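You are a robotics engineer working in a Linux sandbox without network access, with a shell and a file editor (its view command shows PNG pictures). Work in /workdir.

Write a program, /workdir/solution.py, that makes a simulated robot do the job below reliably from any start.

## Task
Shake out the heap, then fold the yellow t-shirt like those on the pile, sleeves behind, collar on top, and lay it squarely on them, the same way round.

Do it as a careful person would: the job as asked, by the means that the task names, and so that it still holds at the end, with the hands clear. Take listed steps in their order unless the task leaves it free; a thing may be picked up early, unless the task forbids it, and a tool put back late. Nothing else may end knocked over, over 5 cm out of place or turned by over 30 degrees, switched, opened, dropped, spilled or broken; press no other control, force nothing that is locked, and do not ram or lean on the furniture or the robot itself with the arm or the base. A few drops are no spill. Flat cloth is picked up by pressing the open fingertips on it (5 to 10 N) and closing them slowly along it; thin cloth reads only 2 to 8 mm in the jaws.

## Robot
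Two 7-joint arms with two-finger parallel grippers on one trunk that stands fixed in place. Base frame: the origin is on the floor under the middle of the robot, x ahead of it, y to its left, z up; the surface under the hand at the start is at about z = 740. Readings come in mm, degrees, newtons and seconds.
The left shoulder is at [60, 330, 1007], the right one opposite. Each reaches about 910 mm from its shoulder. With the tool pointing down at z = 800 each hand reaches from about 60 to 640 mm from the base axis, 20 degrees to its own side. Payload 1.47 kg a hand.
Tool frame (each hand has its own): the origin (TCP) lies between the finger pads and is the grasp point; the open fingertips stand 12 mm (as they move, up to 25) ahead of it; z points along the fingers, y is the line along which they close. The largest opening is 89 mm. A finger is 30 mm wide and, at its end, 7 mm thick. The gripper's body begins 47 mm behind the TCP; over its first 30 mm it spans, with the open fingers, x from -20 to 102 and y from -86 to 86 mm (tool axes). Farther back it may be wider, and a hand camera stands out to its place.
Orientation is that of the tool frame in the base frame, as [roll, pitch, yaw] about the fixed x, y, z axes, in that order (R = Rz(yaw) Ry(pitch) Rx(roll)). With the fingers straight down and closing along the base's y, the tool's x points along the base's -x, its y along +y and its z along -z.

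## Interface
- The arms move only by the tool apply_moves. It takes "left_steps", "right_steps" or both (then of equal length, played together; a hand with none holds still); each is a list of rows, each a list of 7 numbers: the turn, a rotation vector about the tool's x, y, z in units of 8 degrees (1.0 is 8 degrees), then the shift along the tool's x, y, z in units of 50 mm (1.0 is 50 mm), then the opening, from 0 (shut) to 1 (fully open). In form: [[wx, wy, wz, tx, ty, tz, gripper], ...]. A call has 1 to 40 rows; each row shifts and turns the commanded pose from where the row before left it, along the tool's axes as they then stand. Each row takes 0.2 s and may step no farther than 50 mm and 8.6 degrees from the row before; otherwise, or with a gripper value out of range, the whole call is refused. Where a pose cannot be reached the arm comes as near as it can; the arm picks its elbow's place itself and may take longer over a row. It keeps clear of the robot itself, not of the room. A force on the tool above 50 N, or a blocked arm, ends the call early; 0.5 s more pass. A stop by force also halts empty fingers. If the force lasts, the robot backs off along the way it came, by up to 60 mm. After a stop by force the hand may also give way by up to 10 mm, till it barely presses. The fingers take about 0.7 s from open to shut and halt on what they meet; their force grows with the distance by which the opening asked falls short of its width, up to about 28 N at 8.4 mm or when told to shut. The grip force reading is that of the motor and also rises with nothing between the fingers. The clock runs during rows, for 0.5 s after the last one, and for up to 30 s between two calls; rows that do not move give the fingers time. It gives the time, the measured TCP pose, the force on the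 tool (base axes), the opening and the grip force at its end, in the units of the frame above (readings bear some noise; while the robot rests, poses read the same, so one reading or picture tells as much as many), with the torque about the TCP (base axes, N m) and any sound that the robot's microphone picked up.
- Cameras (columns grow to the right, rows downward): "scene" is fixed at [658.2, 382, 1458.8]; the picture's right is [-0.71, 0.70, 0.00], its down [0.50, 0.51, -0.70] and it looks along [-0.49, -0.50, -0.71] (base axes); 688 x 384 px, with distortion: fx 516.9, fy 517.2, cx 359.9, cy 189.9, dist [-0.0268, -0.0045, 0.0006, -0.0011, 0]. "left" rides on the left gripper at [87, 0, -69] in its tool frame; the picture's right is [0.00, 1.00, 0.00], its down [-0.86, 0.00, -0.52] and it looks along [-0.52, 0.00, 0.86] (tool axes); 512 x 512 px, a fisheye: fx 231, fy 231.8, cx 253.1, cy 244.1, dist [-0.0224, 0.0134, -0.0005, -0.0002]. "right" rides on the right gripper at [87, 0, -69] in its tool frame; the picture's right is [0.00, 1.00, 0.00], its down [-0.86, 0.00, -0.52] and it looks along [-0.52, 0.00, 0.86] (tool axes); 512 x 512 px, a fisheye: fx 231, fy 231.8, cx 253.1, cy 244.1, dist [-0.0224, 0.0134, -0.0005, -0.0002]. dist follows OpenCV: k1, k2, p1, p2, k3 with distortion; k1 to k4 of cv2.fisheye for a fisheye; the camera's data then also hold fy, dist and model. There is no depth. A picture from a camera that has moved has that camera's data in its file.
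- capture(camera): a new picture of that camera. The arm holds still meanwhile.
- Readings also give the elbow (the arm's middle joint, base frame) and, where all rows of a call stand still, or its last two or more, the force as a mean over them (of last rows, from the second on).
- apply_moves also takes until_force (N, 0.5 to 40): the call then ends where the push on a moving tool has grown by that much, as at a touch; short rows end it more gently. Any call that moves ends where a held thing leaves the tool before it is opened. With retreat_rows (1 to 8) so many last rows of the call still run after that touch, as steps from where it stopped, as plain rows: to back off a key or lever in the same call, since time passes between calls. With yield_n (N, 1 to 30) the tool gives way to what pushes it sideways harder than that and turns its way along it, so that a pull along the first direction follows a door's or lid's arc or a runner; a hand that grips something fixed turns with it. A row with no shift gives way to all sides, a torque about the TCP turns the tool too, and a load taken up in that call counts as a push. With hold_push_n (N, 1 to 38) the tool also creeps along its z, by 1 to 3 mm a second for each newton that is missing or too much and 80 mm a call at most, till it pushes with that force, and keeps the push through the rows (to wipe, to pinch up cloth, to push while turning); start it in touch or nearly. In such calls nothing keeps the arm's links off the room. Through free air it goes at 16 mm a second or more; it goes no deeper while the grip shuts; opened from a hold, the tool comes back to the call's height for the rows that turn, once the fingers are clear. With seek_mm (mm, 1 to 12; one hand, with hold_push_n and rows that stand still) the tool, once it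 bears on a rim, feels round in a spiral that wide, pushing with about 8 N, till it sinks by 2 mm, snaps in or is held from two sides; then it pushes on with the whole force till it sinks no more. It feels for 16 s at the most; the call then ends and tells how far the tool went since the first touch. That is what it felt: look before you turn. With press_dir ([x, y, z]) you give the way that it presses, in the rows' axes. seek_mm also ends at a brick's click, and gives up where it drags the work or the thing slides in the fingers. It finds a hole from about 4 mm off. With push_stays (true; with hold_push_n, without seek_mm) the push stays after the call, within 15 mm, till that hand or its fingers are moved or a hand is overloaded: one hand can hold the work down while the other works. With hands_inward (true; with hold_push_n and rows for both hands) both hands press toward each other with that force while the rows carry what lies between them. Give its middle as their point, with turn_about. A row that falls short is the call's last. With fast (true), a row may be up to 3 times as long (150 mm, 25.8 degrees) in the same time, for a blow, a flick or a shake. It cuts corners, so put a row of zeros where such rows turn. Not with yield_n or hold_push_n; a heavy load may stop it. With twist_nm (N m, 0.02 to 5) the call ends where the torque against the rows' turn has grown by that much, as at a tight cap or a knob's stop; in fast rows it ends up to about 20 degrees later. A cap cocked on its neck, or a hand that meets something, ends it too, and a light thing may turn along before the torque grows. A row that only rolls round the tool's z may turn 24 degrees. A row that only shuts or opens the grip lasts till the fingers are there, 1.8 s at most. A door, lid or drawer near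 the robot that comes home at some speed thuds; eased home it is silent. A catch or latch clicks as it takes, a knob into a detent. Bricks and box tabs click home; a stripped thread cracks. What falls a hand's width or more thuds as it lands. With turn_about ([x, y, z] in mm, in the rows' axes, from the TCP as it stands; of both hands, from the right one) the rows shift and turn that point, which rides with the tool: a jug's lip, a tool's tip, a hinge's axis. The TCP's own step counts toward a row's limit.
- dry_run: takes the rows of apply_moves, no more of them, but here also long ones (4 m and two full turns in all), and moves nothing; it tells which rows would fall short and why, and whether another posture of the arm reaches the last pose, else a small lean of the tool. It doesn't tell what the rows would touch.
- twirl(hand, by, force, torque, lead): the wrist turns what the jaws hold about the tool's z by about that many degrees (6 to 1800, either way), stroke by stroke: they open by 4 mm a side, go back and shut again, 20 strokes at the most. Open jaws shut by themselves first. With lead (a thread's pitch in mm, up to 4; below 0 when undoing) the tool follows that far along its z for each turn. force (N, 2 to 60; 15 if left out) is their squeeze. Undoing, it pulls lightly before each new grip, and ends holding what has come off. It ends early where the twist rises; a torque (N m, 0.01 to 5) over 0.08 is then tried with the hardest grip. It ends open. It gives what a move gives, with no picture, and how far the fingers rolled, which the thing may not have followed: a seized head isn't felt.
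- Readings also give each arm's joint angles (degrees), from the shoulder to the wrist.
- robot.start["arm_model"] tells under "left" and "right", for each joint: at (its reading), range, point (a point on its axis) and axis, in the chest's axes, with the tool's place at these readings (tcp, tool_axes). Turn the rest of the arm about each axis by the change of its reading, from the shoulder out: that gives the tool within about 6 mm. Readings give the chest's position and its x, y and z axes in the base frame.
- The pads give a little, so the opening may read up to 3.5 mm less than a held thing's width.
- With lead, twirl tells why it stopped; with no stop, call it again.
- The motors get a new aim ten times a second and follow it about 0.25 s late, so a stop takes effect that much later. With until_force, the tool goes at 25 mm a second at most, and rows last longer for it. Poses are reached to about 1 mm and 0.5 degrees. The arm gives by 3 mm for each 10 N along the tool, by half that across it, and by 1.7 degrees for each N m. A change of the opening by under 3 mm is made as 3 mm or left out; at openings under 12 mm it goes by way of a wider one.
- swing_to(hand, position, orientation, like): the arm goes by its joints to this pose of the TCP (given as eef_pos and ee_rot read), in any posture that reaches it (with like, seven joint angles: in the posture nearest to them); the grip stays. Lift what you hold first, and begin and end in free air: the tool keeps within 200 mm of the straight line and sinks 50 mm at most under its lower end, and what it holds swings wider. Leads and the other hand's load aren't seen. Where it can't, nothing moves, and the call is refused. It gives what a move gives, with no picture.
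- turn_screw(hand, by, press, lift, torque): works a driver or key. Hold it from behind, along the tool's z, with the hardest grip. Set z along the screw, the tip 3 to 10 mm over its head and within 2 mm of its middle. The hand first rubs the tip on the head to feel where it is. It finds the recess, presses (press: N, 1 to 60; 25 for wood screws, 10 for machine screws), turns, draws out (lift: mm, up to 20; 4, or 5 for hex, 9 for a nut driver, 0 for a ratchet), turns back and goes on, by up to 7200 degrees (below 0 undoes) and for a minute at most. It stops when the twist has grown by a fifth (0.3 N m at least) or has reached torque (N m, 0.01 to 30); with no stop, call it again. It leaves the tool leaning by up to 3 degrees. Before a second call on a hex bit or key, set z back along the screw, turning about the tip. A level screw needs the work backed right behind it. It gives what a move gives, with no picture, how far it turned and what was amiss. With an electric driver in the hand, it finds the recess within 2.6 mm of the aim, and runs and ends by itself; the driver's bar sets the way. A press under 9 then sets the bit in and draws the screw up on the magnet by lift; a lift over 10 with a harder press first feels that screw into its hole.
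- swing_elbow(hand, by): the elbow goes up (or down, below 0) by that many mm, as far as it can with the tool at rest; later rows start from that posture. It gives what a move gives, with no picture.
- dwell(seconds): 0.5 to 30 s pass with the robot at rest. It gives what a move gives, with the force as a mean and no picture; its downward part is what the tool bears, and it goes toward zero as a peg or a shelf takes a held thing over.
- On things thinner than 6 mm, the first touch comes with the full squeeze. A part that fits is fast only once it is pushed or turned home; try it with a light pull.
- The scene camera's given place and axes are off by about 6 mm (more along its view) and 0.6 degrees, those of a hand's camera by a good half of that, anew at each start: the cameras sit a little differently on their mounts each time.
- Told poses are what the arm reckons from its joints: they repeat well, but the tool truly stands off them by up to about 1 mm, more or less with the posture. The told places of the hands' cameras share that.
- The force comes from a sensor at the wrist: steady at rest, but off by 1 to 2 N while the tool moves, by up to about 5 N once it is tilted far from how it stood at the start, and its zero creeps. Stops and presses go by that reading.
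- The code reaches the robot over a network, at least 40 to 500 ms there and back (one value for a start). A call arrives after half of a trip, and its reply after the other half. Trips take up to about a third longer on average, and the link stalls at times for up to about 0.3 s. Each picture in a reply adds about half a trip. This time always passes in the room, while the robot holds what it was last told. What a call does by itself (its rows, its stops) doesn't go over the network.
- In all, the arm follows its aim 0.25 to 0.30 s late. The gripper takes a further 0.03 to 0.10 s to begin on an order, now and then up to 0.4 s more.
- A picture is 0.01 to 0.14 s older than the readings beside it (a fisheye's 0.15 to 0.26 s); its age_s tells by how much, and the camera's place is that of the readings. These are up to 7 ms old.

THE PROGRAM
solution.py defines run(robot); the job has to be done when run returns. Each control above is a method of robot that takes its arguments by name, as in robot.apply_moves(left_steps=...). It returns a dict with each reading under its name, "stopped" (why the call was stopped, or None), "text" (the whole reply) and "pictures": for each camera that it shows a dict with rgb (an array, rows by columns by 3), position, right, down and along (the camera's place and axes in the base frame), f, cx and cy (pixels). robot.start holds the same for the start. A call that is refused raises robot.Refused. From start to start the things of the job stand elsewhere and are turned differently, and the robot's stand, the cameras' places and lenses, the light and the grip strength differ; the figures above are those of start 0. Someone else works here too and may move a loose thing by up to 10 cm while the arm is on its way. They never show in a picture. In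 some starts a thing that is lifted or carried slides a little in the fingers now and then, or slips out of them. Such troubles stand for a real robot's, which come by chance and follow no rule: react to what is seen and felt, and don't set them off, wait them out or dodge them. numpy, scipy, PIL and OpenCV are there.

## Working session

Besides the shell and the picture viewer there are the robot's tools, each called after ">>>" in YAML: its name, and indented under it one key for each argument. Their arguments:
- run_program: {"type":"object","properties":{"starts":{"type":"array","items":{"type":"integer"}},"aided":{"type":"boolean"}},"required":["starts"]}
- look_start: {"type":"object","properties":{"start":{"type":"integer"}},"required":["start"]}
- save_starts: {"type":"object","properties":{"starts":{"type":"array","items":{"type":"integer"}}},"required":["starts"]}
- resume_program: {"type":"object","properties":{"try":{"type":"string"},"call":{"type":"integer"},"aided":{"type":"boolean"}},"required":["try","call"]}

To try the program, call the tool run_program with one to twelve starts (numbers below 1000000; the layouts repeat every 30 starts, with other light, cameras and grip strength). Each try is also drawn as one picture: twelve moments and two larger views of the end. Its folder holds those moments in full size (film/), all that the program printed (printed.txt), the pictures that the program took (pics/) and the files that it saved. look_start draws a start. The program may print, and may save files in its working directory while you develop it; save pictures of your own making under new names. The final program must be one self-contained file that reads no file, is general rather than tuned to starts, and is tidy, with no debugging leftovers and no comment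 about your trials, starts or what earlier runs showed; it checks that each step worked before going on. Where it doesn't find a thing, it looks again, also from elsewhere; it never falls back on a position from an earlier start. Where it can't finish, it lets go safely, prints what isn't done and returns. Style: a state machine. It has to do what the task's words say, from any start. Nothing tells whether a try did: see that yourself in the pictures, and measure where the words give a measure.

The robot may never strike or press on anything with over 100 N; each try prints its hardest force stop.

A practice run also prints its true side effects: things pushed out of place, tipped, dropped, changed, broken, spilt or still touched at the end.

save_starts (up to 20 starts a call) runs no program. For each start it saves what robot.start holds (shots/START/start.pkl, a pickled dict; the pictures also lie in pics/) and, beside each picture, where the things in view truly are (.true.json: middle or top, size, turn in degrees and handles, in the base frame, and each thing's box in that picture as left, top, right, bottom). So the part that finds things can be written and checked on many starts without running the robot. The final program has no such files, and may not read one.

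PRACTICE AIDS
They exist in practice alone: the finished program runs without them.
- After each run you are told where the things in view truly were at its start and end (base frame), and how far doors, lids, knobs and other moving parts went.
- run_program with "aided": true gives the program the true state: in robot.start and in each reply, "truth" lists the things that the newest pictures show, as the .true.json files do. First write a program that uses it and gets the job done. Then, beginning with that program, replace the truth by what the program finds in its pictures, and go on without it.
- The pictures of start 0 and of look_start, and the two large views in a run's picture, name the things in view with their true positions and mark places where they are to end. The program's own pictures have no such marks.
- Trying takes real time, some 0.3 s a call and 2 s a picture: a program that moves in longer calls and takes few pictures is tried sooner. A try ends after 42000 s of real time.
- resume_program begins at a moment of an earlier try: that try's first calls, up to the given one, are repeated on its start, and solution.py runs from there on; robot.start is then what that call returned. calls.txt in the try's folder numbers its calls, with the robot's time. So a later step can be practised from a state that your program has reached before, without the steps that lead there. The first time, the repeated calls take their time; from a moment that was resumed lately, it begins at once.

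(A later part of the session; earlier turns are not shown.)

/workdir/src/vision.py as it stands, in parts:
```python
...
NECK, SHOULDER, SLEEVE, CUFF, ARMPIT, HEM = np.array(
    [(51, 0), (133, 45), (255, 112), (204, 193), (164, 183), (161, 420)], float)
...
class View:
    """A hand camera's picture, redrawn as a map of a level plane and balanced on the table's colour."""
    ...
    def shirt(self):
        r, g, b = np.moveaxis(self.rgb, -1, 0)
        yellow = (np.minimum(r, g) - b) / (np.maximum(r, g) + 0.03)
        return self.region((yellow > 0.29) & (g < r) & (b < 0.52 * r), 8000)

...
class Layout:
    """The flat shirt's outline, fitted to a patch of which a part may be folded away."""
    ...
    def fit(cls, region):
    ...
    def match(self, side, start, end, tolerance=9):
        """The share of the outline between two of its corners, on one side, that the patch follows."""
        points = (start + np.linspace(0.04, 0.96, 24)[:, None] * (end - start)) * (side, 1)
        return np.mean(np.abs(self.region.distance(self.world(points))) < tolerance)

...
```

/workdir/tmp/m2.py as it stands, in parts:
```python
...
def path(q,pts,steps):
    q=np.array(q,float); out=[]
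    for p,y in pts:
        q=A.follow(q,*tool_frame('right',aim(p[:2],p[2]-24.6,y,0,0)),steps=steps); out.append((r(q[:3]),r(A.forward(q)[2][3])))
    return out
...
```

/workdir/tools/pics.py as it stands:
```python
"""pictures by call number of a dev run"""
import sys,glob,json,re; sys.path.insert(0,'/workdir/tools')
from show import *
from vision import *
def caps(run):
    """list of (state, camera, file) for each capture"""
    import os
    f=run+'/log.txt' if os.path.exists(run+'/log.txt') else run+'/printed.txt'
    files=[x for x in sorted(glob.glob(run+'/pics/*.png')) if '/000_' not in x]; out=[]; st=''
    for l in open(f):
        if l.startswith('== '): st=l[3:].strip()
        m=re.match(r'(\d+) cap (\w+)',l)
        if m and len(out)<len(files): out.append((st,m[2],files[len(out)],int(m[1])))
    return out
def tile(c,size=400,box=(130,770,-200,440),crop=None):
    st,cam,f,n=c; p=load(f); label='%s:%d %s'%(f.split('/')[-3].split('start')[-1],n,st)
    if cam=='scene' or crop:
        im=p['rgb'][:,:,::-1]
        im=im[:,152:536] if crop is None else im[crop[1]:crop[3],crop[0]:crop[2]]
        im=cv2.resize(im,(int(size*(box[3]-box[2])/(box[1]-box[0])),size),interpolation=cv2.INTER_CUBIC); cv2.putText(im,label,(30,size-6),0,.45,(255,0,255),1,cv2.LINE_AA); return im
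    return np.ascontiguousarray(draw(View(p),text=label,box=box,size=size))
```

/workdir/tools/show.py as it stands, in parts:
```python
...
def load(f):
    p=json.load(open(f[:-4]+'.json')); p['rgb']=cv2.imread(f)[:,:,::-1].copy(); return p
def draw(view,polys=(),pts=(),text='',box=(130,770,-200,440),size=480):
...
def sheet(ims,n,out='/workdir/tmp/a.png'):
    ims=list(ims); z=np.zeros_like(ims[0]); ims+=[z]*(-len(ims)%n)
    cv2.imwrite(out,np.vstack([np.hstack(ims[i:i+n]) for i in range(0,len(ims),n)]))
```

```bash
cd /workdir; cat tools/mock.py; cat tmp/m3.py; ls runs | tr '\n' ' '; ls shots | tr '\n' ' '
```

```text
import sys,pickle,json; sys.path.insert(0,'/workdir/src'); sys.path.insert(0,'/workdir/tools')
from dev import *; from show import load
piles={p[0]:p[1:] for p in json.load(open('/workdir/tmp/piles.json'))}
real=View.__init__
def init(s,p,height=TABLE+2):
    s.front=p.get('front')
    if 'polys' not in p: return real(s,p,height)
    s.xy=np.moveaxis(np.indices(s.SHAPE),0,-1)*s.CELL+s.ORIGIN; s.seen=np.ones(s.SHAPE,bool); s.rgb=np.ones(s.SHAPE+(3,),'f4')
    for P,c in p['polys']: cv2.fillPoly(s.rgb,[np.round((np.array(P)-s.ORIGIN)/s.CELL)[:,::-1].astype('i4')],c)
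View.__init__=init
Layout.shows_front=lambda s: bool(s.region.view.front)
Y=(.7,.55,.2); G=(.3,.46,.32)
def folded(c,a):
    a=np.array(a); return c+np.array([(111,51),(92,0),(111,-51),(90,-92),(-111,-92),(-111,92),(90,92)])@np.array([a,left_of(a)])
def clipped(c,lo,hi):
    P=along(OUTLINE,2); P=P[(P[:,0]>lo)&(P[:,0]<hi)]; return c+P
def dstate(L,Rr,S=False):
    a,b=SLEEVE*(-1,1),(SLEEVE if S else HEM); P=along(OUTLINE,2); e=unit(b-a); n=left_of(e)*(1 if S else -1)
    P=P[(P-a)@n>-1]; E=unit(L-Rr); N=-left_of(E)
    return Rr-15*E+((P-a)@e)[:,None]*E+((P-a)@n)[:,None]*N
class Mock:
    class Refused(Exception): pass
    def __init__(s,n,S=False):
        s.start=pickle.load(open(f'/workdir/shots/{n}/start.pkl','rb')); s.n=n; s.t=0; s.S=S
        s.A={h:Arm(s.start['arm_model'][h],np.array([0,0,1007])) for h in HANDS}
        s.q={h:np.array(s.start[h+'_joint angles']) for h in HANDS}; s.c={h:s.A[h].forward(s.q[h])[:2] for h in HANDS}; s.g={h:1 for h in HANDS}
        s.phase=0; s.job=None; s.low=1e9; s.released={}
    def reply(s):
        d=dict(clock=s.t,stopped=None,text='')
        for h in HANDS:
            p,R,P,_=s.A[h].forward(s.q[h])
            d.update({h+'_eef_pos':p,h+'_ee_rot':Rotation.from_matrix(R).as_euler('xyz',True),h+'_wrist_force':[0],h+'_finger_gap':max(3.5,89*s.g[h]),h+'_joint angles':s.q[h]})
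        return d
    def swing_to(s,hand,position,orientation,like):
        s.q[hand]=np.array(like); s.c[hand]=s.A[hand].forward(s.q[hand])[:2]; s.t+=1.8; return s.reply()
    def apply_moves(s,fast=False,hold_push_n=None,until_force=None,**k):
        for h in HANDS:
            rows=k.get(h+'_steps'); 
            if not rows: continue
            if until_force: rows=rows[:-1] or rows
            assert len(rows)<=40; n=len(rows); p,R=s.c[h]; m=3 if fast else 1; assert not(fast and hold_push_n)
            if hold_push_n: p=p-(0,0,4)
            for w in np.array(rows):
                assert np.linalg.norm(w[:3])*8<=8.6*m and np.linalg.norm(w[3:6])<=m and 0<=w[6]<=1,w
                if s.g[h]==0 and w[6]>0: s.released[h]=p[:2]
                p=p+R@w[3:6]*50; R=R@Rotation.from_rotvec(w[:3]*8,degrees=True).as_matrix(); s.q[h]=s.A[h].follow(s.q[h],p,R); s.g[h]=w[6]
                e=np.linalg.norm(s.A[h].forward(s.q[h])[0]-p)
                if e>1: log('   IK',h,e)
            s.c[h]=(p,R)
        s.t+=n*.2+.8; return s.reply()
    def capture(s,camera):
        R='/workdir/runs/'; x,y,hd=piles[s.n]; pile=(folded(np.array([x,y]),toward(hd)),G)
        edge=max((np.array([x,y])+e*115*toward(hd)+110*toward(hd+90))[1] for e in(1,-1)); c=np.clip(edge+235,75,100)
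        fr=traceback.extract_stack(); names=[f.name for f in fr]
        def F(lo=-999,hi=999):
            P=along(OUTLINE,2); P=P[(P[:,0]>lo)&(P[:,0]<hi)]; return np.c_[HEM_X+420-P[:,1],c+P[:,0]]
        rect=lambda x0,x1,y0,y1:[(x0,y0),(x1,y0),(x1,y1),(x0,y1)]
        T=(rect(223,523,362,612),(.9,.75,.5)); K=(rect(563,687,279,435),(.4,.4,.4)); sc=lambda *P,**k:dict(polys=[pile,T,K]+[(p,Y) for p in P],**k)
        if camera=='scene': p=None
        elif 'find_pile' in names: p=dict(polys=[pile])
        elif 'survey' in names:
            s.phase+=1
            if s.phase==1: p=load(R+'010_start%d/pics/005_left.png'%(12+s.n%2)) if os.path.exists(R+'010_start12/pics/005_left.png') else load(sorted(__import__('glob').glob(R+'010_start%d/pics/*_left.png'%(12+s.n%2)))[1])
            elif s.phase==2: p=sc(rect(250,515,c-168,c+168),rect(250,300,c-220,c+220))
            else: p=sc(F(),front=s.phase==3 and s.S)
        elif 'turn_round' in names: p=sc(rect(242,578,-55,200),rect(200,560,170,260))
        elif 'fold_side' in names: s.sides=getattr(s,'sides',0)+1; p=sc(F(hi=95) if s.sides==1 else F(-95,95))
        elif 'swivel' in names or ('stack' in names and OPT['stack'] in('one','flank')): p=sc(folded(np.array([HEM_X+420-111,c]),(1,0)))
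        elif 'stack' in names: p=sc(folded(np.array([410,80]),(-1,0)))
        else: p=dict(polys=[(pile[0],Y)])
        return dict(s.reply(),pictures={camera:p})
if __name__=='__main__':
    o=eval('dict(%s)'%(sys.argv[2] if len(sys.argv)>2 else ''))
    go(Mock(int(sys.argv[1]),o.get('S')),**o)
import sys,io,contextlib,re; sys.path.insert(0,'tools')
from mock import *
class J(DevJob):
    def __init__(s,robot):
        Job.__init__(s,robot); s.spy=robot; s.states=[]; m=s.hands.margin
        def margin(path):
            v=m(path); names=[f.name for f in traceback.extract_stack()]
            if 'move' not in names: return v
            st=[x for x in names if x in('survey','shake_out','turn_round','spread','fold_side','fold_in_half','swivel','stack','inspect')][0]
            if 'withdraw' in names: st='w_'+st[:6]
            LG[st]=np.minimum(LG.get(st,1e9),v); return v+1000
        s.hands.margin=margin
    def late(s):
        s.start(); return s.stack if OPT['stack'] in('one','flank') else s.swivel
for o in eval(sys.argv[1]):
    LG={}; ik=0
    for n in eval(sys.argv[2]):
        with contextlib.redirect_stdout(io.StringIO()) as f: go(Mock(n,o.get('S')),J,limit=400,state=sys.argv[3],snap=0,**o)
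        if 'Traceback' in f.getvalue(): print(f.getvalue()[-500:])
        ik=max([ik]+[float(x) for x in re.findall(r'IK \w+ ([\d.]+)',f.getvalue())])
    print(o,str({k:r(v) for k,v in LG.items()}).replace("'",'').replace(', ',','),'ik',round(ik,1),flush=True)
002_start1 004_start0 005_start0 005_start1 005_start2 006_start0 006_start1 006_start2 006_start3 006_start4 007_start0 008_start0 009_start0 009_start1 009_start10 009_start11 009_start2 009_start3 009_start4 009_start5 009_start6 009_start7 009_start8 009_start9 010_start12 010_start13 010_start14 010_start15 010_start16 010_start17 010_start18 010_start19 010_start20 010_start21 010_start22 010_start23 011_start18 012_start19 013_start31 013_start32 013_start33 013_start34 013_start36 013_start37 013_start38 013_start41 013_start44 013_start47 013_start48 013_start55 0 1 10 11 12 13 14 15 16 17 18 19 2 20 21 22 23 24 25 26 27 28 29 3 4 5 6 7 8 9 
```

```bash
cd /workdir; cat > tmp/v2.py <<'E'
import sys,re; sys.path.insert(0,'/workdir/tools')
from pics import *
ims=[]
for n in (31,33,37,36,44,32,47,34):
    run=f'/workdir/runs/013_start{n}'
    C=[c for c in caps(run) if c[1]=='left'][0]
    L=open(run+'/log.txt').read(); a=re.search(r'\n\d ap6 \S+ l\[(-?\d+),(-?\d+),(\d+)\].*r\[(-?\d+),(-?\d+),(\d+)\]',L); b=re.search(r'\n\d ap8 \S+ l\[(-?\d+),(-?\d+),(\d+)\].*?g([\d.]+).*r\[(-?\d+),(-?\d+),(\d+)\].*?g([\d.]+)',L)
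    a=list(map(float,a.groups())); b=list(map(float,b.groups()))
    ims.append(np.ascontiguousarray(draw(View(load(C[2])),pts=[(a[:2],(255,0,0)),(a[3:5],(255,0,0)),(b[:2],(0,0,255)),(b[4:6],(0,0,255))],text=f'{n} {b[3]} {b[7]}',box=(260,520,-65,195),size=500)))
sheet(ims,4)
E
python tmp/v2.py; cat tmp/piles.json
```

```text
[[0, 388.0, -350.0, 12.0], [1, 393.0, -307.0, -6.0], [2, 371.0, -393.0, 6.0], [3, 401.0, -233.0, -9.0], [4, 388.0, -230.0, 19.0], [5, 364.0, -243.0, -16.0], [6, 401.0, -277.0, -12.0], [7, 339.0, -279.0, 8.0], [8, 352.0, -363.0, -9.0], [9, 385.0, -245.0, 13.0], [10, 361.0, -394.0, -3.0], [11, 392.0, -305.0, 5.0], [12, 370.0, -237.0, -14.0], [13, 397.0, -242.0, -30.0], [14, 379.0, -296.0, -12.0], [15, 398.0, -346.0, 9.0], [16, 395.0, -367.0, 9.0], [17, 371.0, -333.0, 21.0], [18, 359.0, -386.0, 1.0], [19, 371.0, -354.0, -17.0], [20, 351.0, -287.0, -8.0], [21, 393.0, -358.0, 22.0], [22, 385.0, -344.0, 23.0], [23, 384.0, -230.0, 4.0], [24, 398.0, -311.0, -18.0], [25, 393.0, -301.0, 32.0], [26, 364.0, -285.0, -22.0], [27, 343.0, -223.0, -11.0], [28, 409.0, -247.0, 5.0], [29, 404.0, -318.0, 17.0]]
```

View /workdir/tmp/a.png

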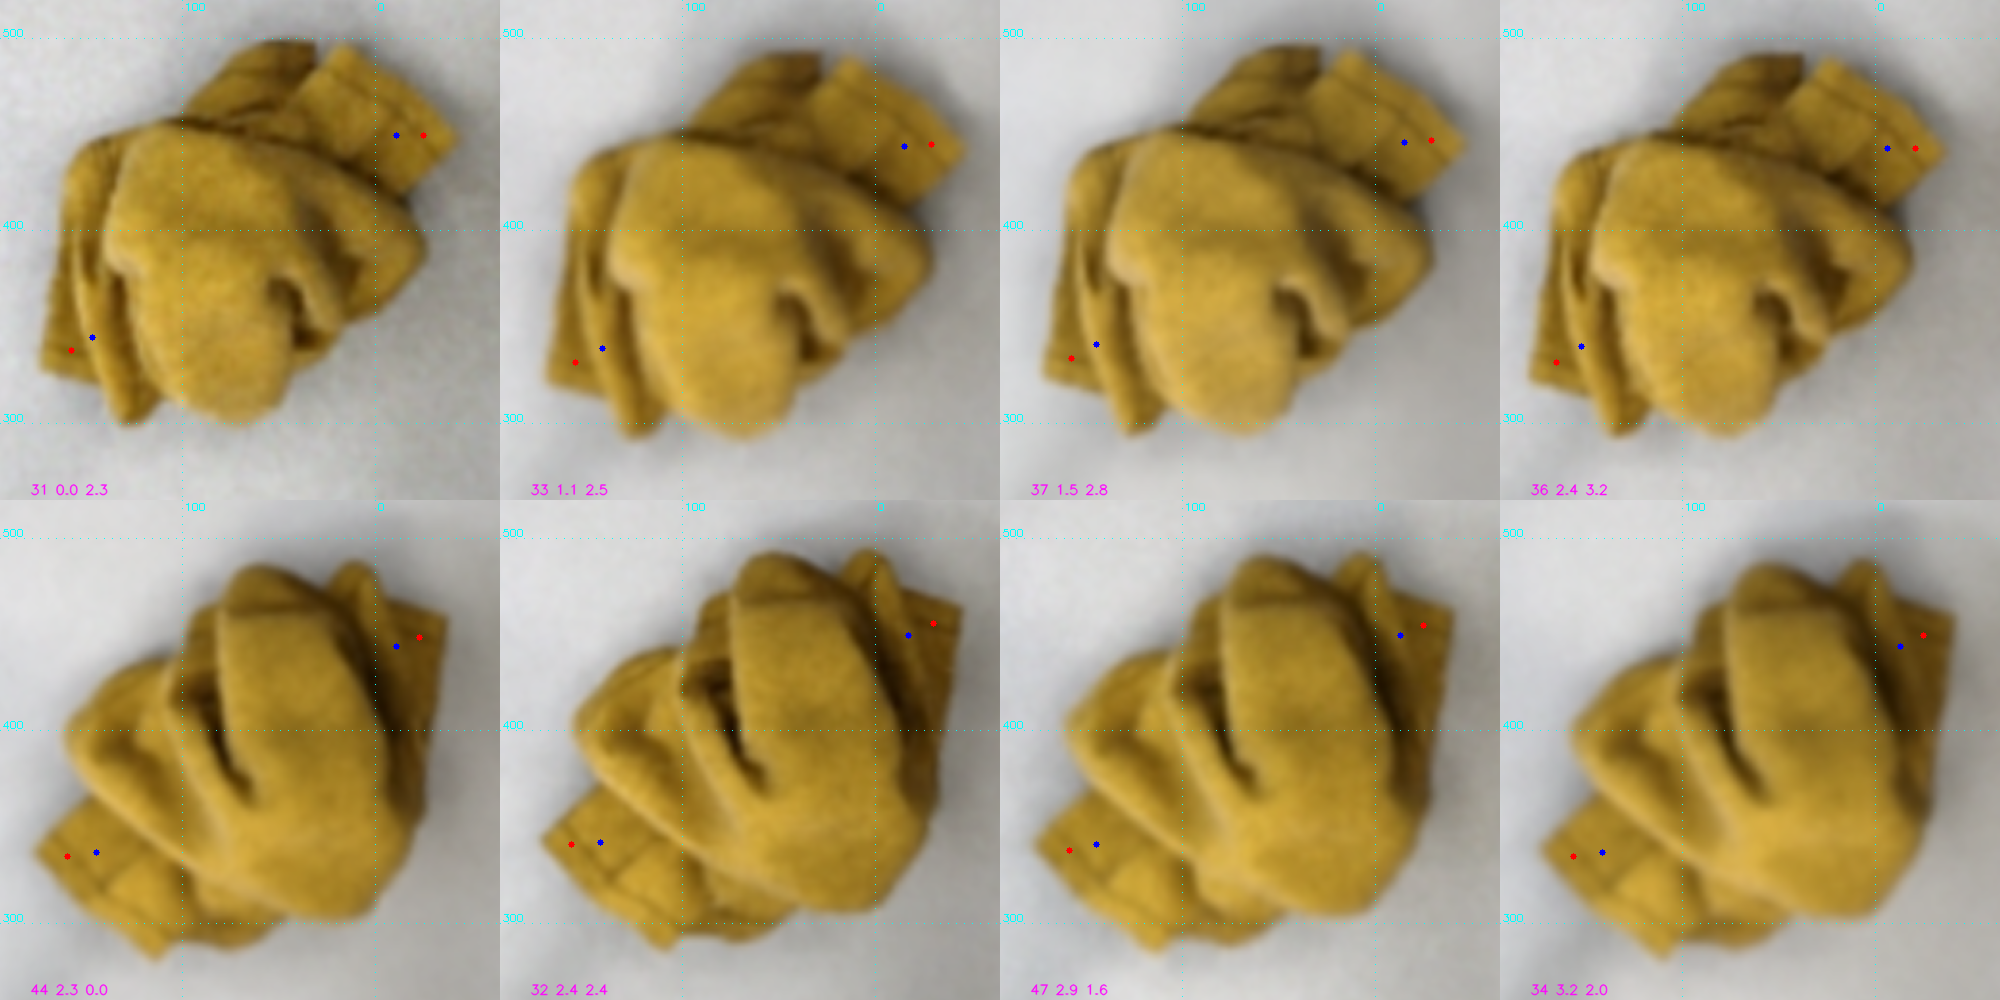

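```bash
cd /workdir; grep -n -A22 "def shake_out" old/src_b010/job.py; grep -n -A16 "def pinch" old/src_b010/motion.py; for f in runs/010_*/ runs/009_*/; do g=$f/log.txt; [ -f $g ] || g=$f/printed.txt; grep -m1 -A3 "== shake_out" $g | cut -c1-110 | tail -3 | tr '\n' ' '; echo; done
```

```text
168:    def shake_out(self):
169-        """Hangs the shirt from one corner, takes the corner farthest from it, and spreads it between the two."""
170-        hands, layout, shirt = self.hands, self.layout, self.shirt
171-        self.flap_on_top = False
172-        sleeves = [layout.tips(side)[0] for side in (1, -1) if layout.score > 400
173-                   and min(layout.match(side, SHOULDER, SLEEVE), layout.match(side, SLEEVE, CUFF)) > 0.6]
174-        sleeves = [tip for tip in sleeves if tip is not None and in_reach('right', tip)]
175-        if sleeves:
176-            tip = sleeves[0]
177-        else:
178-            hands.move(leg(left=aim(np.clip(shirt.centre - (87, 0), (280, 20), (480, 250)))))
179-            shirt = View(hands.picture('left')).shirt()
180-            tip = shirt.sharpest_corner(lambda point: in_reach('right', point))
181-        inward = shirt.inward(tip)
182-        hands.pinch('right', tip + 16 * inward, yaw_for(inward, -150), others=[leg(left=aim((340, 440), 1150))])
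183-        start, end = OPT['hang']
184-        hands.move(leg(right=aim(z=975), speed=300), leg(right=aim((460, start), 1270, -180, 0), speed=400),
185-                   leg(right=aim(), rows=2))
186-        hands.move(*self.shake(100))
187-        hands.move(leg(right=aim((400, end), 835), speed=220), leg(left=aim((380, 230), 1010)))
188-
189-        shirt = View(hands.picture('left')).shirt()
190-        far = shirt.edge[np.argmax(np.linalg.norm(shirt.edge - hands.xy('right'), axis=1))]
228:    def pinch(self, hand, xy, yaw, floor=TABLE, shift=(0, 0), others=(), twist=None, opening=PINCH_OPENING):
229-        """Presses the fingertips on the cloth, after the other legs given, and closes them along it."""
230-        legs = [*others, leg(**{hand: aim(xy, floor + 75, yaw, 0, opening)})]
231-        if twist is not None:
232-            self.move(*legs)
233-            legs = []
234-            if abs(self.joints(hand)[2] - twist) > 8:
235-                self.swing(hand, self.poses[hand], self.arms[hand].twisted(self.joints(hand), twist))
236-        self.move(*legs, leg(**{hand: aim(xy, floor + 6, yaw, 0)}, speed=200))
237-        self.move(leg(**{hand: aim()}, rows=3), leg(**{hand: aim(np.add(xy, shift), grip=0)}, rows=5), hold_push_n=7)
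238-        if self.gap(hand) < EMPTY_GAP:
239-            raise Mishap('a pinch took no cloth')
240-        self.holding.add(hand)
241-
242-    def picture(self, hand):
243-        return self.robot.capture(camera=hand)['pictures'][hand]
6 ap1 t=13.0 l[314,66,1149] F[0,0,0] g32.0|r[420,-199,1124] F[0,0,0] g32.4 m[171,97,75]   7 cap left      T [[317, 72, 741], [389, 80, 741], [445, -22, 741], [341, 153, 741], [480, 54, 745]] 0.21 851.0 
6 ap1 t=11.3 l[306,56,1150] F[0,0,0] g32.0|r[420,-200,1124] F[0,0,0] g31.5 m[166,98,75]   7 cap left      T [[469, 63, 741], [397, 54, 741], [341, 156, 741], [445, -19, 741], [306, 80, 745]] 0.21 851.0 
6 ap1 t=10.4 l[298,64,1148] F[-1,0,0] g31.9|r[420,-200,1125] F[0,0,0] g31.9 m[177,98,73]   7 cap left      T [[469, 63, 741], [397, 54, 741], [341, 156, 741], [445, -19, 741], [306, 80, 745]] 0.21 851.0 
6 ap2 t=11.5 l[298,56,1149] F[0,0,0] g32.0|r[420,-199,1126] F[1,0,0] g32.0 m[168,96,74]   7 cap left      T [[469, 63, 741], [397, 54, 741], [341, 156, 741], [445, -19, 741], [306, 80, 745]] 0.21 851.0 
6 ap2 t=11.5 l[295,61,1150] F[0,0,0] g32.0|r[420,-200,1125] F[-1,0,0] g32.0 m[174,99,74]   7 cap left      T [[469, 63, 741], [397, 54, 741], [341, 156, 741], [445, -19, 741], [306, 80, 745]] 0.21 851.0 
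6 ap1 t=11.4 l[304,62,1149] F[0,1,0] g31.9|r[420,-199,1125] F[0,0,-1] g31.9 m[171,95,74]   7 cap left      T [[469, 62, 741], [397, 54, 741], [341, 156, 741], [445, -19, 741], [306, 80, 745]] 0.21 851.0 
6 ap1 t=12.8 l[307,70,1150] F[0,-1,1] g31.6|r[420,-200,1124] F[0,0,0] g32.0 m[177,98,74]   7 cap left      T [[317, 72, 741], [389, 80, 741], [445, -22, 741], [341, 153, 741], [480, 54, 745]] 0.21 851.0 
6 ap1 t=11.3 l[311,70,1149] F[0,1,0] g31.5|r[420,-199,1124] F[0,0,0] g32.5 m[176,97,74]   7 cap left      T [[317, 72, 741], [389, 80, 741], [445, -22, 741], [341, 153, 741], [480, 54, 745]] 0.21 851.0 
6 ap1 t=11.1 l[310,77,1149] F[0,0,0] g31.9|r[420,-199,1126] F[0,0,0] g31.5 m[182,96,73]   7 cap left      T [[317, 72, 741], [389, 80, 741], [445, -22, 741], [341, 153, 741], [480, 54, 745]] 0.21 851.0 
6 ap1 t=12.2 l[308,58,1149] F[0,-1,0] g31.6|r[420,-200,1125] F[0,0,0] g32.0 m[168,96,75]   7 cap left      T [[469, 62, 741], [397, 54, 741], [341, 156, 741], [445, -19, 741], [306, 80, 745]] 0.21 851.0 
6 ap1 t=11.3 l[310,73,1150] F[0,0,0] g32.0|r[420,-199,1124] F[0,0,0] g32.5 m[179,97,74]   7 cap left      T [[317, 72, 741], [389, 80, 741], [445, -22, 741], [341, 153, 741], [480, 54, 745]] 0.21 851.0 
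6 ap1 t=10.6 l[310,70,1149] F[0,0,0] g32.0|r[420,-200,1125] F[0,0,0] g32.0 m[176,94,74]   7 cap left      T [[317, 72, 741], [389, 80, 741], [445, -22, 741], [341, 153, 741], [480, 54, 745]] 0.21 851.0 
6 ap2 t=13.7 l[298,59,1150] F[0,0,0] g32.1|r[420,-200,1125] F[0,0,0] g32.1 m[173,98,74]   7 cap left      T [[469, 63, 741], [397, 54, 741], [341, 156, 741], [445, -19, 741], [306, 80, 745]] 0.21 851.0 
6 ap1 t=12.7 l[307,78,1150] F[-1,0,0] g32.4|r[420,-200,1124] F[0,0,0] g32.1 m[184,96,73]   7 cap left      T [[317, 72, 741], [389, 80, 741], [445, -22, 741], [341, 153, 741], [480, 54, 745]] 0.21 851.0 
6 ap1 t=11.9 l[302,59,1150] F[0,0,0] g32.3|r[420,-200,1124] F[0,0,0] g32.0 m[169,98,74]   7 cap left      T [[469, 63, 741], [397, 54, 741], [341, 156, 741], [445, -19, 741], [306, 80, 745]] 0.21 851.0 
6 ap1 t=11.6 l[312,70,1150] F[0,0,0] g31.9|r[420,-200,1124] F[0,0,0] g31.9 m[176,96,74]   7 cap left      T [[317, 72, 741], [389, 80, 741], [445, -22, 741], [341, 153, 741], [480, 54, 745]] 0.21 851.0 
6 ap2 t=11.4 l[301,57,1150] F[0,0,0] g32.0|r[421,-200,1124] F[0,0,0] g32.0 m[169,95,74]   7 cap left      T [[469, 62, 741], [397, 54, 741], [341, 156, 741], [445, -19, 741], [306, 80, 745]] 0.21 851.0 
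6 ap1 t=12.4 l[313,72,1149] F[0,0,0] g31.9|r[421,-200,1124] F[0,0,0] g32.5 m[175,98,74]   7 cap left      T [[317, 72, 741], [389, 80, 741], [445, -22, 741], [341, 153, 741], [480, 54, 745]] 0.21 851.0 
6 ap2 t=10.8 l[297,55,1150] F[1,0,0] g32.0|r[420,-200,1124] F[0,0,0] g32.0 m[169,95,74]   7 cap left      T [[469, 62, 741], [397, 54, 741], [341, 156, 741], [445, -19, 741], [306, 80, 745]] 0.21 851.0 
6 ap1 t=11.5 l[312,77,1149] F[0,0,0] g31.9|r[420,-200,1124] F[0,0,1] g32.3 m[181,98,73]   7 cap left      T [[317, 72, 741], [389, 80, 741], [445, -22, 741], [341, 153, 741], [480, 54, 745]] 0.21 851.0 
6 ap1 t=13.4 l[311,70,1149] F[0,0,0] g31.6|r[420,-199,1124] F[0,0,0] g32.0 m[175,98,74]   7 cap left      T [[317, 72, 741], [389, 80, 741], [445, -22, 741], [341, 153, 741], [480, 54, 745]] 0.21 851.0 
6 ap1 t=11.3 l[313,70,1150] F[0,0,0] g32.3|r[420,-200,1125] F[0,0,0] g32.0 m[175,97,74]   7 cap left      T [[317, 72, 741], [389, 80, 741], [445, -22, 741], [341, 153, 741], [480, 54, 745]] 0.21 851.0 
6 ap1 t=11.6 l[306,74,1149] F[0,0,0] g31.8|r[420,-199,1124] F[0,0,0] g32.6 m[181,97,73]   7 cap left      T [[317, 72, 741], [389, 80, 741], [445, -22, 741], [341, 153, 741], [480, 54, 745]] 0.21 851.0 
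6 ap1 t=12.4 l[308,56,1150] F[0,0,0] g31.8|r[420,-200,1124] F[0,0,0] g32.6 m[165,96,75]   7 cap left      T [[469, 63, 741], [397, 54, 741], [341, 156, 741], [445, -19, 741], [306, 80, 745]] 0.21 851.0 
```

```bash
cd /workdir; tail -22 runs/013_start41/log.txt | cut -c1-220; ls runs/013_start41; tail -8 runs/013_start41/calls.txt | cut -c1-300; cat runs/013_start41/printed.txt | tail -5
```

```text
37 ap6 t=93.5 l[390,112,1158] F[0,0,0] g31.5|r[421,-200,1121] F[0,0,0] g32.5 m[124,42,19]  
38 sw0 t=95.8 l[390,112,1158] F[0,0,0] g31.5|r[420,-200,1124] F[0,0,0] g32.5   
39 cap left
     T [[236, -77, 752], [235, 221, 753], [572, 233, 766], [569, -146, 744], [651, 94, 742]] 0.92 772.0
   box [443, 80] -6 [434, 416] fill 77
   fit 1210 area 1397 [664, 95, 92] front False hem True [[8, 0, 10, 10], [10, 10, 10, 9]] folds [([183, 149], 15), ([228, 133], 39)]
== fold_sides
   crease 1 [95, 95]
40 ap8 t=99.0 l[575,248,771] F[0,0,1] g21.7|r[249,230,771] F[0,0,0] g22.4 m[63,101,60]  
41 ap8 t=101.3 l[577,240,768] F[0,2,7] g3.6|r[250,222,768] F[0,2,7] g4.8 m[106,258,65]  
42 ap6 t=103.3 l[579,136,782] F[0,0,0] g2.9|r[253,126,782] F[0,0,0] g2.1 m[103,171,48]  
43 cap scene
     T [[234, -73, 752], [236, 131, 762], [575, 141, 754], [569, -146, 744], [651, 94, 742]] 0.79 775.0
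44 ap4 t=105.5 l[581,102,796] F[0,0,-1] g19.9|r[255,92,796] F[0,0,0] g19.2 m[120,144,41]  
45 ap6 t=107.8 l[479,102,1024] F[1,-1,0] g31.5|r[342,-60,1000] F[0,0,0] g31.9 m[84,122,39] stopped in row 6 (right hand): the arm was blocked 
MISHAP a move ended early
== recover
   MARGIN [86, -46, 44]  (1, 18, [123, -461, 1267], [-80, 35, 131, 133, -24, 65, 62]) 
MISHAP the arms have no room for a move
== recover
   MARGIN [86, -46, 44]  (1, 18, [123, -461, 1267], [-80, 35, 131, 133, -24, 65, 62]) 
MISHAP the arms have no room for a move
calls.txt
film
film.png
log.txt
pics
printed.txt
solution.py
38 95.8 s swing_to
39 95.9 s capture
40 99.0 s apply_moves
41 101.3 s apply_moves
42 103.3 s apply_moves
43 103.4 s capture
44 105.5 s apply_moves
45 107.8 s apply_moves
sta so spr tr fs rec rec
```

```bash
cd /workdir; for n in 32 44 47 38; do grep -A8 -m1 "== fold_sides" runs/013_start$n/log.txt | grep -v " T " | cut -c1-150; done; ls runs/013_start41/film | head -20
```

```text
== fold_sides
   crease 1 [95, 95]
60 ap8 t=159.1 l[574,236,771] F[0,0,1] g31.6|r[248,219,767] F[-1,0,4] g32.0 m[63,113,59]  
61 ap8 t=161.6 l[577,223,768] F[0,2,8] g7.5|r[249,206,767] F[0,2,6] g3.7 m[102,245,65]  
62 ap6 t=164.5 l[573,115,792] F[0,0,0] g6.8|r[247,143,794] F[0,0,0] g3.7 m[105,166,42]  
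63 cap scene
64 ap4 t=167.0 l[572,79,806] F[0,0,0] g19.7|r[247,108,807] F[0,0,0] g19.7 m[107,133,35]  
   MARGIN [71, -98, 32]  (4, 18, [163, -513, 1218], [-72, 50, 125, 135, -35, 68, 71]) 
== fold_sides
   crease 1 [95, 95]
32 ap8 t=81.2 l[564,246,770] F[0,0,1] g20.5|r[258,224,770] F[0,0,3] g22.4 m[56,104,60]  
33 ap8 t=83.8 l[565,237,768] F[0,2,7] g2.6|r[257,214,769] F[0,0,6] g4.0 m[91,254,62]  
34 ap8 t=86.3 l[560,100,795] F[0,0,0] g2.6|r[255,138,796] F[0,0,0] g3.6 m[80,197,63]  
35 cap scene
36 ap4 t=88.9 l[558,65,809] F[0,0,0] g19.5|r[254,103,810] F[0,0,0] g19.5 m[78,172,55]  
37 ap6 t=91.0 l[388,108,1155] F[0,0,0] g31.7|r[420,-200,1123] F[0,0,-1] g32.3 m[54,100,52]  
== fold_sides
   crease 1 [95, 95]
51 ap8 t=127.8 l[553,248,771] F[0,1,0] g31.9|r[240,216,768] F[1,-1,7] g31.9 m[66,112,58]  
52 ap8 t=130.1 l[555,233,769] F[-1,2,6] g5.2|r[240,204,768] F[0,2,6] g4.0 m[102,242,59]  
53 ap6 t=132.0 l[554,130,776] F[0,1,1] g2.9|r[240,152,777] F[0,0,0] g4.3 m[97,209,61]  
54 cap scene
55 ap4 t=133.9 l[556,94,790] F[0,0,0] g19.6|r[240,117,791] F[0,0,0] g19.2 m[94,182,57]  
56 ap6 t=135.8 l[391,109,1156] F[0,0,0] g32.4|r[420,-199,1124] F[0,0,0] g31.9 m[64,112,52]  
== fold_sides
   crease 1 [95, 95]
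41 ap8 t=101.9 l[562,236,770] F[0,0,1] g31.6|r[252,223,771] F[-1,0,0] g32.0 m[55,101,60]  
42 ap8 t=104.3 l[564,223,769] F[0,2,7] g5.2|r[253,212,767] F[0,2,7] g4.4 m[95,252,62]  
43 ap4 t=105.8 l[564,152,777] F[0,0,1] g3.2|r[255,138,777] F[0,0,1] g2.8 m[90,206,63]  
44 cap scene
45 ap4 t=107.9 l[565,117,790] F[0,0,0] g19.2|r[257,103,791] F[0,0,0] g20.0 m[96,180,55]  
46 ap6 t=110.1 l[389,110,1158] F[0,0,0] g31.6|r[421,-199,1123] F[0,-1,1] g32.0 m[73,100,52]  
00_0s.png
01_15s.png
02_20s.png
03_37s.png
04_42s.png
05_58s.png
06_64s.png
07_74s.png
08_81s.png
09_93s.png
10_99s.png
11_108s.png
```

```bash
cd /workdir; cat > tmp/c1.py <<'E'
import sys,pickle; sys.path.insert(0,'/workdir/tools')
from pics import *
out=[]
for n in (31,32,33,34,36,37,38,41,44,47,48,55):
    for c in caps(f'/workdir/runs/013_start{n}')[2:]:
        if c[1]=='left' and c[0] in('survey','turn_round'):
            R=View(load(c[2])).shirt(); L=Layout.fit(R)
            h=lambda t,u:min(min(L.match(sd,HEM,HEM*(0,1),t),L.match(sd,HEM,HEM-(0,110),u)) for sd in(1,-1))
            print(n,c[3],round(L.score),round(R.area/100),np.round(L.pose),'hem %.2f %.2f %.2f'%(h(12,14),h(20,20),h(25,25)),'side',[round(L.match(sd,ARMPIT,HEM,14),1) for sd in(1,-1)],'sh',[round(L.match(sd,NECK,SHOULDER,8),1) for sd in(1,-1)])
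E
python tmp/c1.py
```

```text
31 12 242 273 [334. 269. 150.] hem 0.00 0.00 0.00 side [np.float64(0.0), np.float64(0.2)] sh [np.float64(0.0), np.float64(0.2)]
31 20 257 337 [290.  56. 359.] hem 0.00 0.00 0.00 side [np.float64(0.1), np.float64(0.0)] sh [np.float64(1.0), np.float64(0.0)]
31 30 373 820 [119. 160. 237.] hem 0.00 0.00 0.00 side [np.float64(0.0), np.float64(1.0)] sh [np.float64(0.0), np.float64(0.0)]
32 14 788 1043 [162.  70. 273.] hem 1.00 1.00 1.00 side [np.float64(1.0), np.float64(1.0)] sh [np.float64(0.0), np.float64(0.0)]
32 23 698 1435 [677.  87.  93.] hem 0.17 0.54 1.00 side [np.float64(1.0), np.float64(0.9)] sh [np.float64(1.0), np.float64(1.0)]
32 32 768 1053 [158.  77. 277.] hem 1.00 1.00 1.00 side [np.float64(1.0), np.float64(1.0)] sh [np.float64(0.0), np.float64(0.0)]
32 41 581 1408 [661. 124.  98.] hem 0.17 0.25 0.75 side [np.float64(1.0), np.float64(0.9)] sh [np.float64(0.8), np.float64(1.0)]
32 50 854 1073 [166.  67. 272.] hem 1.00 1.00 1.00 side [np.float64(1.0), np.float64(1.0)] sh [np.float64(0.0), np.float64(0.0)]
32 59 726 1368 [652.  71.  89.] hem 1.00 1.00 1.00 side [np.float64(1.0), np.float64(1.0)] sh [np.float64(0.0), np.float64(0.6)]
33 12 273 390 [255.  53. 352.] hem 0.00 0.00 0.00 side [np.float64(1.0), np.float64(0.0)] sh [np.float64(0.0), np.float64(0.0)]
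33 16 271 388 [257.  50. 353.] hem 0.00 0.00 0.00 side [np.float64(1.0), np.float64(0.0)] sh [np.float64(0.0), np.float64(0.0)]
34 14 682 954 [145.  85. 269.] hem 1.00 1.00 1.00 side [np.float64(1.0), np.float64(1.0)] sh [np.float64(0.0), np.float64(0.0)]
34 23 659 1335 [644. 105.  89.] hem 0.62 0.96 1.00 side [np.float64(0.0), np.float64(1.0)] sh [np.float64(0.4), np.float64(1.0)]
34 27 651 1335 [644. 106.  89.] hem 0.46 0.92 1.00 side [np.float64(0.0), np.float64(1.0)] sh [np.float64(0.2), np.float64(0.9)]
34 31 662 1334 [645. 105.  89.] hem 0.50 0.96 1.00 side [np.float64(0.0), np.float64(1.0)] sh [np.float64(0.4), np.float64(1.0)]
36 15 687 1010 [138.  91. 267.] hem 1.00 1.00 1.00 side [np.float64(1.0), np.float64(1.0)] sh [np.float64(0.0), np.float64(0.0)]
36 24 851 1330 [661.  92.  90.] hem 1.00 1.00 1.00 side [np.float64(1.0), np.float64(1.0)] sh [np.float64(0.0), np.float64(0.5)]
36 32 535 908 [427. 341. 177.] hem 1.00 1.00 1.00 side [np.float64(1.0), np.float64(0.5)] sh [np.float64(0.0), np.float64(0.0)]
36 41 1052 1340 [659.  98.  90.] hem 1.00 1.00 1.00 side [np.float64(1.0), np.float64(1.0)] sh [np.float64(1.0), np.float64(1.0)]
36 45 1045 1339 [659.  99.  91.] hem 1.00 1.00 1.00 side [np.float64(1.0), np.float64(1.0)] sh [np.float64(1.0), np.float64(1.0)]
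36 49 1054 1340 [659. 100.  91.] hem 1.00 1.00 1.00 side [np.float64(1.0), np.float64(1.0)] sh [np.float64(1.0), np.float64(1.0)]
37 14 841 1029 [155.  80. 270.] hem 1.00 1.00 1.00 side [np.float64(1.0), np.float64(1.0)] sh [np.float64(0.0), np.float64(0.0)]
37 23 599 1361 [646.  88.  92.] hem 0.96 1.00 1.00 side [np.float64(1.0), np.float64(0.3)] sh [np.float64(0.3), np.float64(0.0)]
37 31 698 1393 [676.  87.  90.] hem 0.08 1.00 1.00 side [np.float64(1.0), np.float64(1.0)] sh [np.float64(1.0), np.float64(0.9)]
37 40 729 922 [464. -95.  40.] hem 0.00 0.00 0.00 side [np.float64(1.0), np.float64(0.0)] sh [np.float64(1.0), np.float64(1.0)]
37 49 739 1071 [152.  84. 269.] hem 0.83 1.00 1.00 side [np.float64(1.0), np.float64(1.0)] sh [np.float64(0.0), np.float64(0.0)]
37 58 814 1315 [635.  45.  82.] hem 0.00 0.17 0.42 side [np.float64(1.0), np.float64(0.9)] sh [np.float64(1.0), np.float64(1.0)]
38 14 701 1027 [132.  80. 266.] hem 1.00 1.00 1.00 side [np.float64(1.0), np.float64(1.0)] sh [np.float64(0.0), np.float64(0.0)]
38 23 904 1327 [664.  61.  89.] hem 1.00 1.00 1.00 side [np.float64(1.0), np.float64(0.9)] sh [np.float64(1.0), np.float64(0.0)]
38 30 638 935 [421. 329. 178.] hem 1.00 1.00 1.00 side [np.float64(0.9), np.float64(1.0)] sh [np.float64(0.0), np.float64(0.0)]
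38 40 1151 1414 [666.  91.  92.] hem 0.96 1.00 1.00 side [np.float64(1.0), np.float64(1.0)] sh [np.float64(1.0), np.float64(1.0)]
38 60 340 813 [225.  86. 264.] hem 0.00 0.00 0.00 side [np.float64(0.0), np.float64(0.7)] sh [np.float64(0.5), np.float64(0.4)]
38 69 555 784 [208. 275. 211.] hem 0.17 0.21 0.25 side [np.float64(0.1), np.float64(0.6)] sh [np.float64(0.0), np.float64(1.0)]
38 79 511 682 [113. 240. 226.] hem 0.42 0.62 0.71 side [np.float64(0.2), np.float64(0.8)] sh [np.float64(0.0), np.float64(0.1)]
41 14 776 1001 [138.  78. 267.] hem 1.00 1.00 1.00 side [np.float64(1.0), np.float64(1.0)] sh [np.float64(0.0), np.float64(0.0)]
41 23 684 1377 [653.  70.  90.] hem 0.92 1.00 1.00 side [np.float64(1.0), np.float64(0.8)] sh [np.float64(0.4), np.float64(0.5)]
41 30 659 908 [425. 342. 177.] hem 1.00 1.00 1.00 side [np.float64(0.9), np.float64(1.0)] sh [np.float64(0.0), np.float64(0.0)]
41 39 1210 1397 [664.  95.  92.] hem 0.92 1.00 1.00 side [np.float64(1.0), np.float64(1.0)] sh [np.float64(1.0), np.float64(1.0)]
44 12 232 320 [480. -38.  84.] hem 0.00 0.00 0.00 side [np.float64(0.1), np.float64(0.0)] sh [np.float64(0.5), np.float64(0.0)]
44 22 712 990 [146.  59. 268.] hem 1.00 1.00 1.00 side [np.float64(1.0), np.float64(1.0)] sh [np.float64(0.0), np.float64(0.0)]
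44 31 764 1267 [657.  62.  88.] hem 1.00 1.00 1.00 side [np.float64(1.0), np.float64(1.0)] sh [np.float64(1.0), np.float64(0.0)]
44 53 381 585 [464. -34. 356.] hem 0.00 0.00 0.00 side [np.float64(0.0), np.float64(0.0)] sh [np.float64(1.0), np.float64(0.5)]
44 63 443 764 [ 181. -115.  326.] hem 0.00 0.00 0.08 side [np.float64(0.5), np.float64(0.0)] sh [np.float64(0.6), np.float64(0.0)]
47 14 744 1016 [163.  71. 274.] hem 1.00 1.00 1.00 side [np.float64(1.0), np.float64(1.0)] sh [np.float64(0.0), np.float64(0.0)]
47 23 571 1368 [663.  85.  91.] hem 0.12 1.00 1.00 side [np.float64(0.8), np.float64(1.0)] sh [np.float64(1.0), np.float64(1.0)]
47 32 810 1077 [496. 248. 134.] hem 0.00 0.00 0.00 side [np.float64(0.0), np.float64(1.0)] sh [np.float64(1.0), np.float64(1.0)]
47 41 765 1038 [145.  69. 273.] hem 1.00 1.00 1.00 side [np.float64(1.0), np.float64(1.0)] sh [np.float64(0.0), np.float64(0.0)]
47 50 680 1374 [650.  82.  90.] hem 1.00 1.00 1.00 side [np.float64(1.0), np.float64(1.0)] sh [np.float64(0.0), np.float64(1.0)]
47 87 290 357 [636. 281. 140.] hem 0.00 0.00 0.00 side [np.float64(0.8), np.float64(0.0)] sh [np.float64(0.0), np.float64(0.0)]
48 14 811 1027 [145.  77. 268.] hem 1.00 1.00 1.00 side [np.float64(1.0), np.float64(1.0)] sh [np.float64(0.0), np.float64(0.0)]
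48 23 726 1375 [648.  44.  85.] hem 0.12 1.00 1.00 side [np.float64(1.0), np.float64(1.0)] sh [np.float64(1.0), np.float64(0.8)]
48 31 344 426 [475. 211.  71.] hem 0.00 0.00 0.00 side [np.float64(0.0), np.float64(0.0)] sh [np.float64(0.4), np.float64(0.5)]
48 35 345 426 [476. 212.  71.] hem 0.00 0.00 0.00 side [np.float64(0.0), np.float64(0.0)] sh [np.float64(0.4), np.float64(0.5)]
55 14 668 976 [140.  94. 266.] hem 0.79 1.00 1.00 side [np.float64(0.8), np.float64(1.0)] sh [np.float64(0.0), np.float64(0.0)]
55 23 705 1347 [656.  73.  89.] hem 1.00 1.00 1.00 side [np.float64(1.0), np.float64(0.5)] sh [np.float64(0.8), np.float64(0.3)]
55 31 704 1424 [680.  95.  90.] hem 0.08 0.88 1.00 side [np.float64(1.0), np.float64(1.0)] sh [np.float64(1.0), np.float64(1.0)]
55 40 677 956 [444. 294. 142.] hem 0.00 0.00 0.00 side [np.float64(0.0), np.float64(1.0)] sh [np.float64(0.5), np.float64(1.0)]
55 50 584 837 [187. 278. 212.] hem 0.25 0.54 0.58 side [np.float64(0.2), np.float64(0.7)] sh [np.float64(0.0), np.float64(0.8)]
```

```bash
cd /workdir; for p in "55 31" "55 23" "37 31" "37 23" "38 40" "41 39" "36 41" "36 24" "32 23" "32 59"; do set -- $p; echo $p $(grep -A1 "^$2 cap left" runs/013_start$1/log.txt | tail -1); done; python - <<'E'
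import json,glob
for n in (0,1,2,7,25):
    f=sorted(glob.glob(f'/workdir/shots/{n}/pics/*scene*.true.json'))[0]
    d=json.load(open(f)); d=d if isinstance(d,list) else d.get('things',d)
    for t in d:
        if 'shirt' in str(t.get('name')): print(n,{k:v for k,v in t.items() if k!='box'})
E
```

```text
55 31 T [[241, 250, 751], [242, -62, 754], [550, -82, 741], [549, 253, 741], [660, 96, 742]] 0.93 772.0
55 23 T [[243, 245, 759], [242, -65, 758], [516, -111, 748], [579, 275, 752], [649, 71, 742]] 0.9 773.0
37 31 T [[251, 249, 758], [244, -66, 748], [550, -61, 744], [536, 259, 741], [660, 90, 742]] 0.91 771.0
37 23 T [[236, 243, 761], [237, -64, 754], [547, -120, 741], [566, 268, 753], [644, 98, 742]] 0.9 770.0
38 40 T [[240, -82, 745], [234, 223, 750], [541, 239, 741], [569, -150, 744], [654, 87, 742]] 0.95 766.0
41 39 T [[236, -77, 752], [235, 221, 753], [572, 233, 766], [569, -146, 744], [651, 94, 742]] 0.92 772.0
36 41 T [[247, -67, 742], [252, 246, 741], [570, 298, 769], [554, -55, 767], [649, 95, 742]] 0.88 777.0
36 24 T [[262, 239, 751], [275, -74, 752], [551, -153, 751], [524, 290, 751], [640, 76, 742]] 0.89 771.0
32 23 T [[248, -75, 755], [254, 225, 754], [597, 268, 747], [573, -155, 744], [668, 78, 743]] 0.95 773.0
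32 59 T [[237, -80, 758], [244, 231, 756], [573, 269, 757], [552, -74, 744], [657, 81, 743]] 0.91 773.0
0 {'name': 'yellow t-shirt', 'centre': [390.0, 58.0, 772.0], 'corners': [[291.0, 102.0, 742.0], [461.0, -41.0, 744.0], [491.0, 7.0, 744.0], [342.0, 175.0, 748.0]], 'top_z': 851.0, 'own_corners': [[469.0, 63.0, 741.0], [397.0, 54.0, 741.0], [341.0, 156.0, 741.0], [445.0, -19.0, 741.0]], 'lies_open': 0.21, 'neck': [306.0, 80.0, 745.0]}
0 {'name': 'folded green t-shirt', 'centre': [388.0, -350.0, 771.0], 'size': [189.0, 229.0, 21.0], 'yaw': -78.0, 'tilt': 0, 'foot_top_z': [761.0, 782.0]}
0 {'name': 'folded blue t-shirt', 'centre': [398.0, -338.0, 750.0], 'size': [189.0, 229.0, 21.0], 'yaw': -81.0, 'tilt': 0, 'foot_top_z': [738.0, 762.0]}
1 {'name': 'yellow t-shirt', 'centre': [396.0, 76.0, 772.0], 'corners': [[295.0, 127.0, 744.0], [444.0, -41.0, 748.0], [495.0, 32.0, 742.0], [325.0, 176.0, 744.0]], 'top_z': 851.0, 'own_corners': [[317.0, 72.0, 741.0], [389.0, 80.0, 741.0], [445.0, -22.0, 741.0], [341.0, 153.0, 741.0]], 'lies_open': 0.21, 'neck': [480.0, 54.0, 745.0]}
1 {'name': 'folded green t-shirt', 'centre': [393.0, -307.0, 771.0], 'size': [189.0, 229.0, 21.0], 'yaw': -96.0, 'tilt': 0, 'foot_top_z': [761.0, 782.0]}
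1 {'name': 'folded blue t-shirt', 'centre': [403.0, -310.0, 750.0], 'size': [189.0, 229.0, 21.0], 'yaw': -99.0, 'tilt': 0, 'foot_top_z': [738.0, 762.0]}
2 {'name': 'yellow t-shirt', 'centre': [390.0, 58.0, 772.0], 'corners': [[291.0, 102.0, 742.0], [461.0, -42.0, 744.0], [491.0, 7.0, 744.0], [342.0, 175.0, 748.0]], 'top_z': 851.0, 'own_corners': [[469.0, 62.0, 741.0], [397.0, 54.0, 741.0], [341.0, 156.0, 741.0], [445.0, -19.0, 741.0]], 'lies_open': 0.21, 'neck': [306.0, 80.0, 745.0]}
2 {'name': 'folded green t-shirt', 'centre': [371.0, -393.0, 771.0], 'size': [189.0, 229.0, 21.0], 'yaw': -84.0, 'tilt': 0, 'foot_top_z': [761.0, 782.0]}
2 {'name': 'folded blue t-shirt', 'centre': [383.0, -385.0, 750.0], 'size': [189.0, 229.0, 21.0], 'yaw': -87.0, 'tilt': 0, 'foot_top_z': [738.0, 762.0]}
7 {'name': 'yellow t-shirt', 'centre': [396.0, 76.0, 772.0], 'corners': [[295.0, 127.0, 744.0], [444.0, -41.0, 748.0], [495.0, 32.0, 742.0], [325.0, 176.0, 744.0]], 'top_z': 851.0, 'own_corners': [[317.0, 72.0, 741.0], [389.0, 80.0, 741.0], [445.0, -22.0, 741.0], [341.0, 153.0, 741.0]], 'lies_open': 0.21, 'neck': [480.0, 54.0, 745.0]}
7 {'name': 'folded green t-shirt', 'centre': [339.0, -279.0, 771.0], 'size': [189.0, 229.0, 21.0], 'yaw': -82.0, 'tilt': 0, 'foot_top_z': [761.0, 782.0]}
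7 {'name': 'folded blue t-shirt', 'centre': [350.0, -268.0, 750.0], 'size': [189.0, 229.0, 21.0], 'yaw': -84.0, 'tilt': 0, 'foot_top_z': [738.0, 762.0]}
25 {'name': 'yellow t-shirt', 'centre': [396.0, 76.0, 772.0], 'corners': [[295.0, 127.0, 744.0], [444.0, -41.0, 748.0], [495.0, 32.0, 742.0], [325.0, 176.0, 744.0]], 'top_z': 851.0, 'own_corners': [[317.0, 72.0, 741.0], [389.0, 80.0, 741.0], [445.0, -22.0, 741.0], [341.0, 153.0, 741.0]], 'lies_open': 0.21, 'neck': [480.0, 54.0, 745.0]}
25 {'name': 'folded green t-shirt', 'centre': [393.0, -301.0, 771.0], 'size': [189.0, 229.0, 21.0], 'yaw': -58.0, 'tilt': 0, 'foot_top_z': [761.0, 782.0]}
25 {'name': 'folded blue t-shirt', 'centre': [398.0, -296.0, 750.0], 'size': [189.0, 229.0, 21.0], 'yaw': -61.0, 'tilt': 0, 'foot_top_z': [738.0, 762.0]}
```

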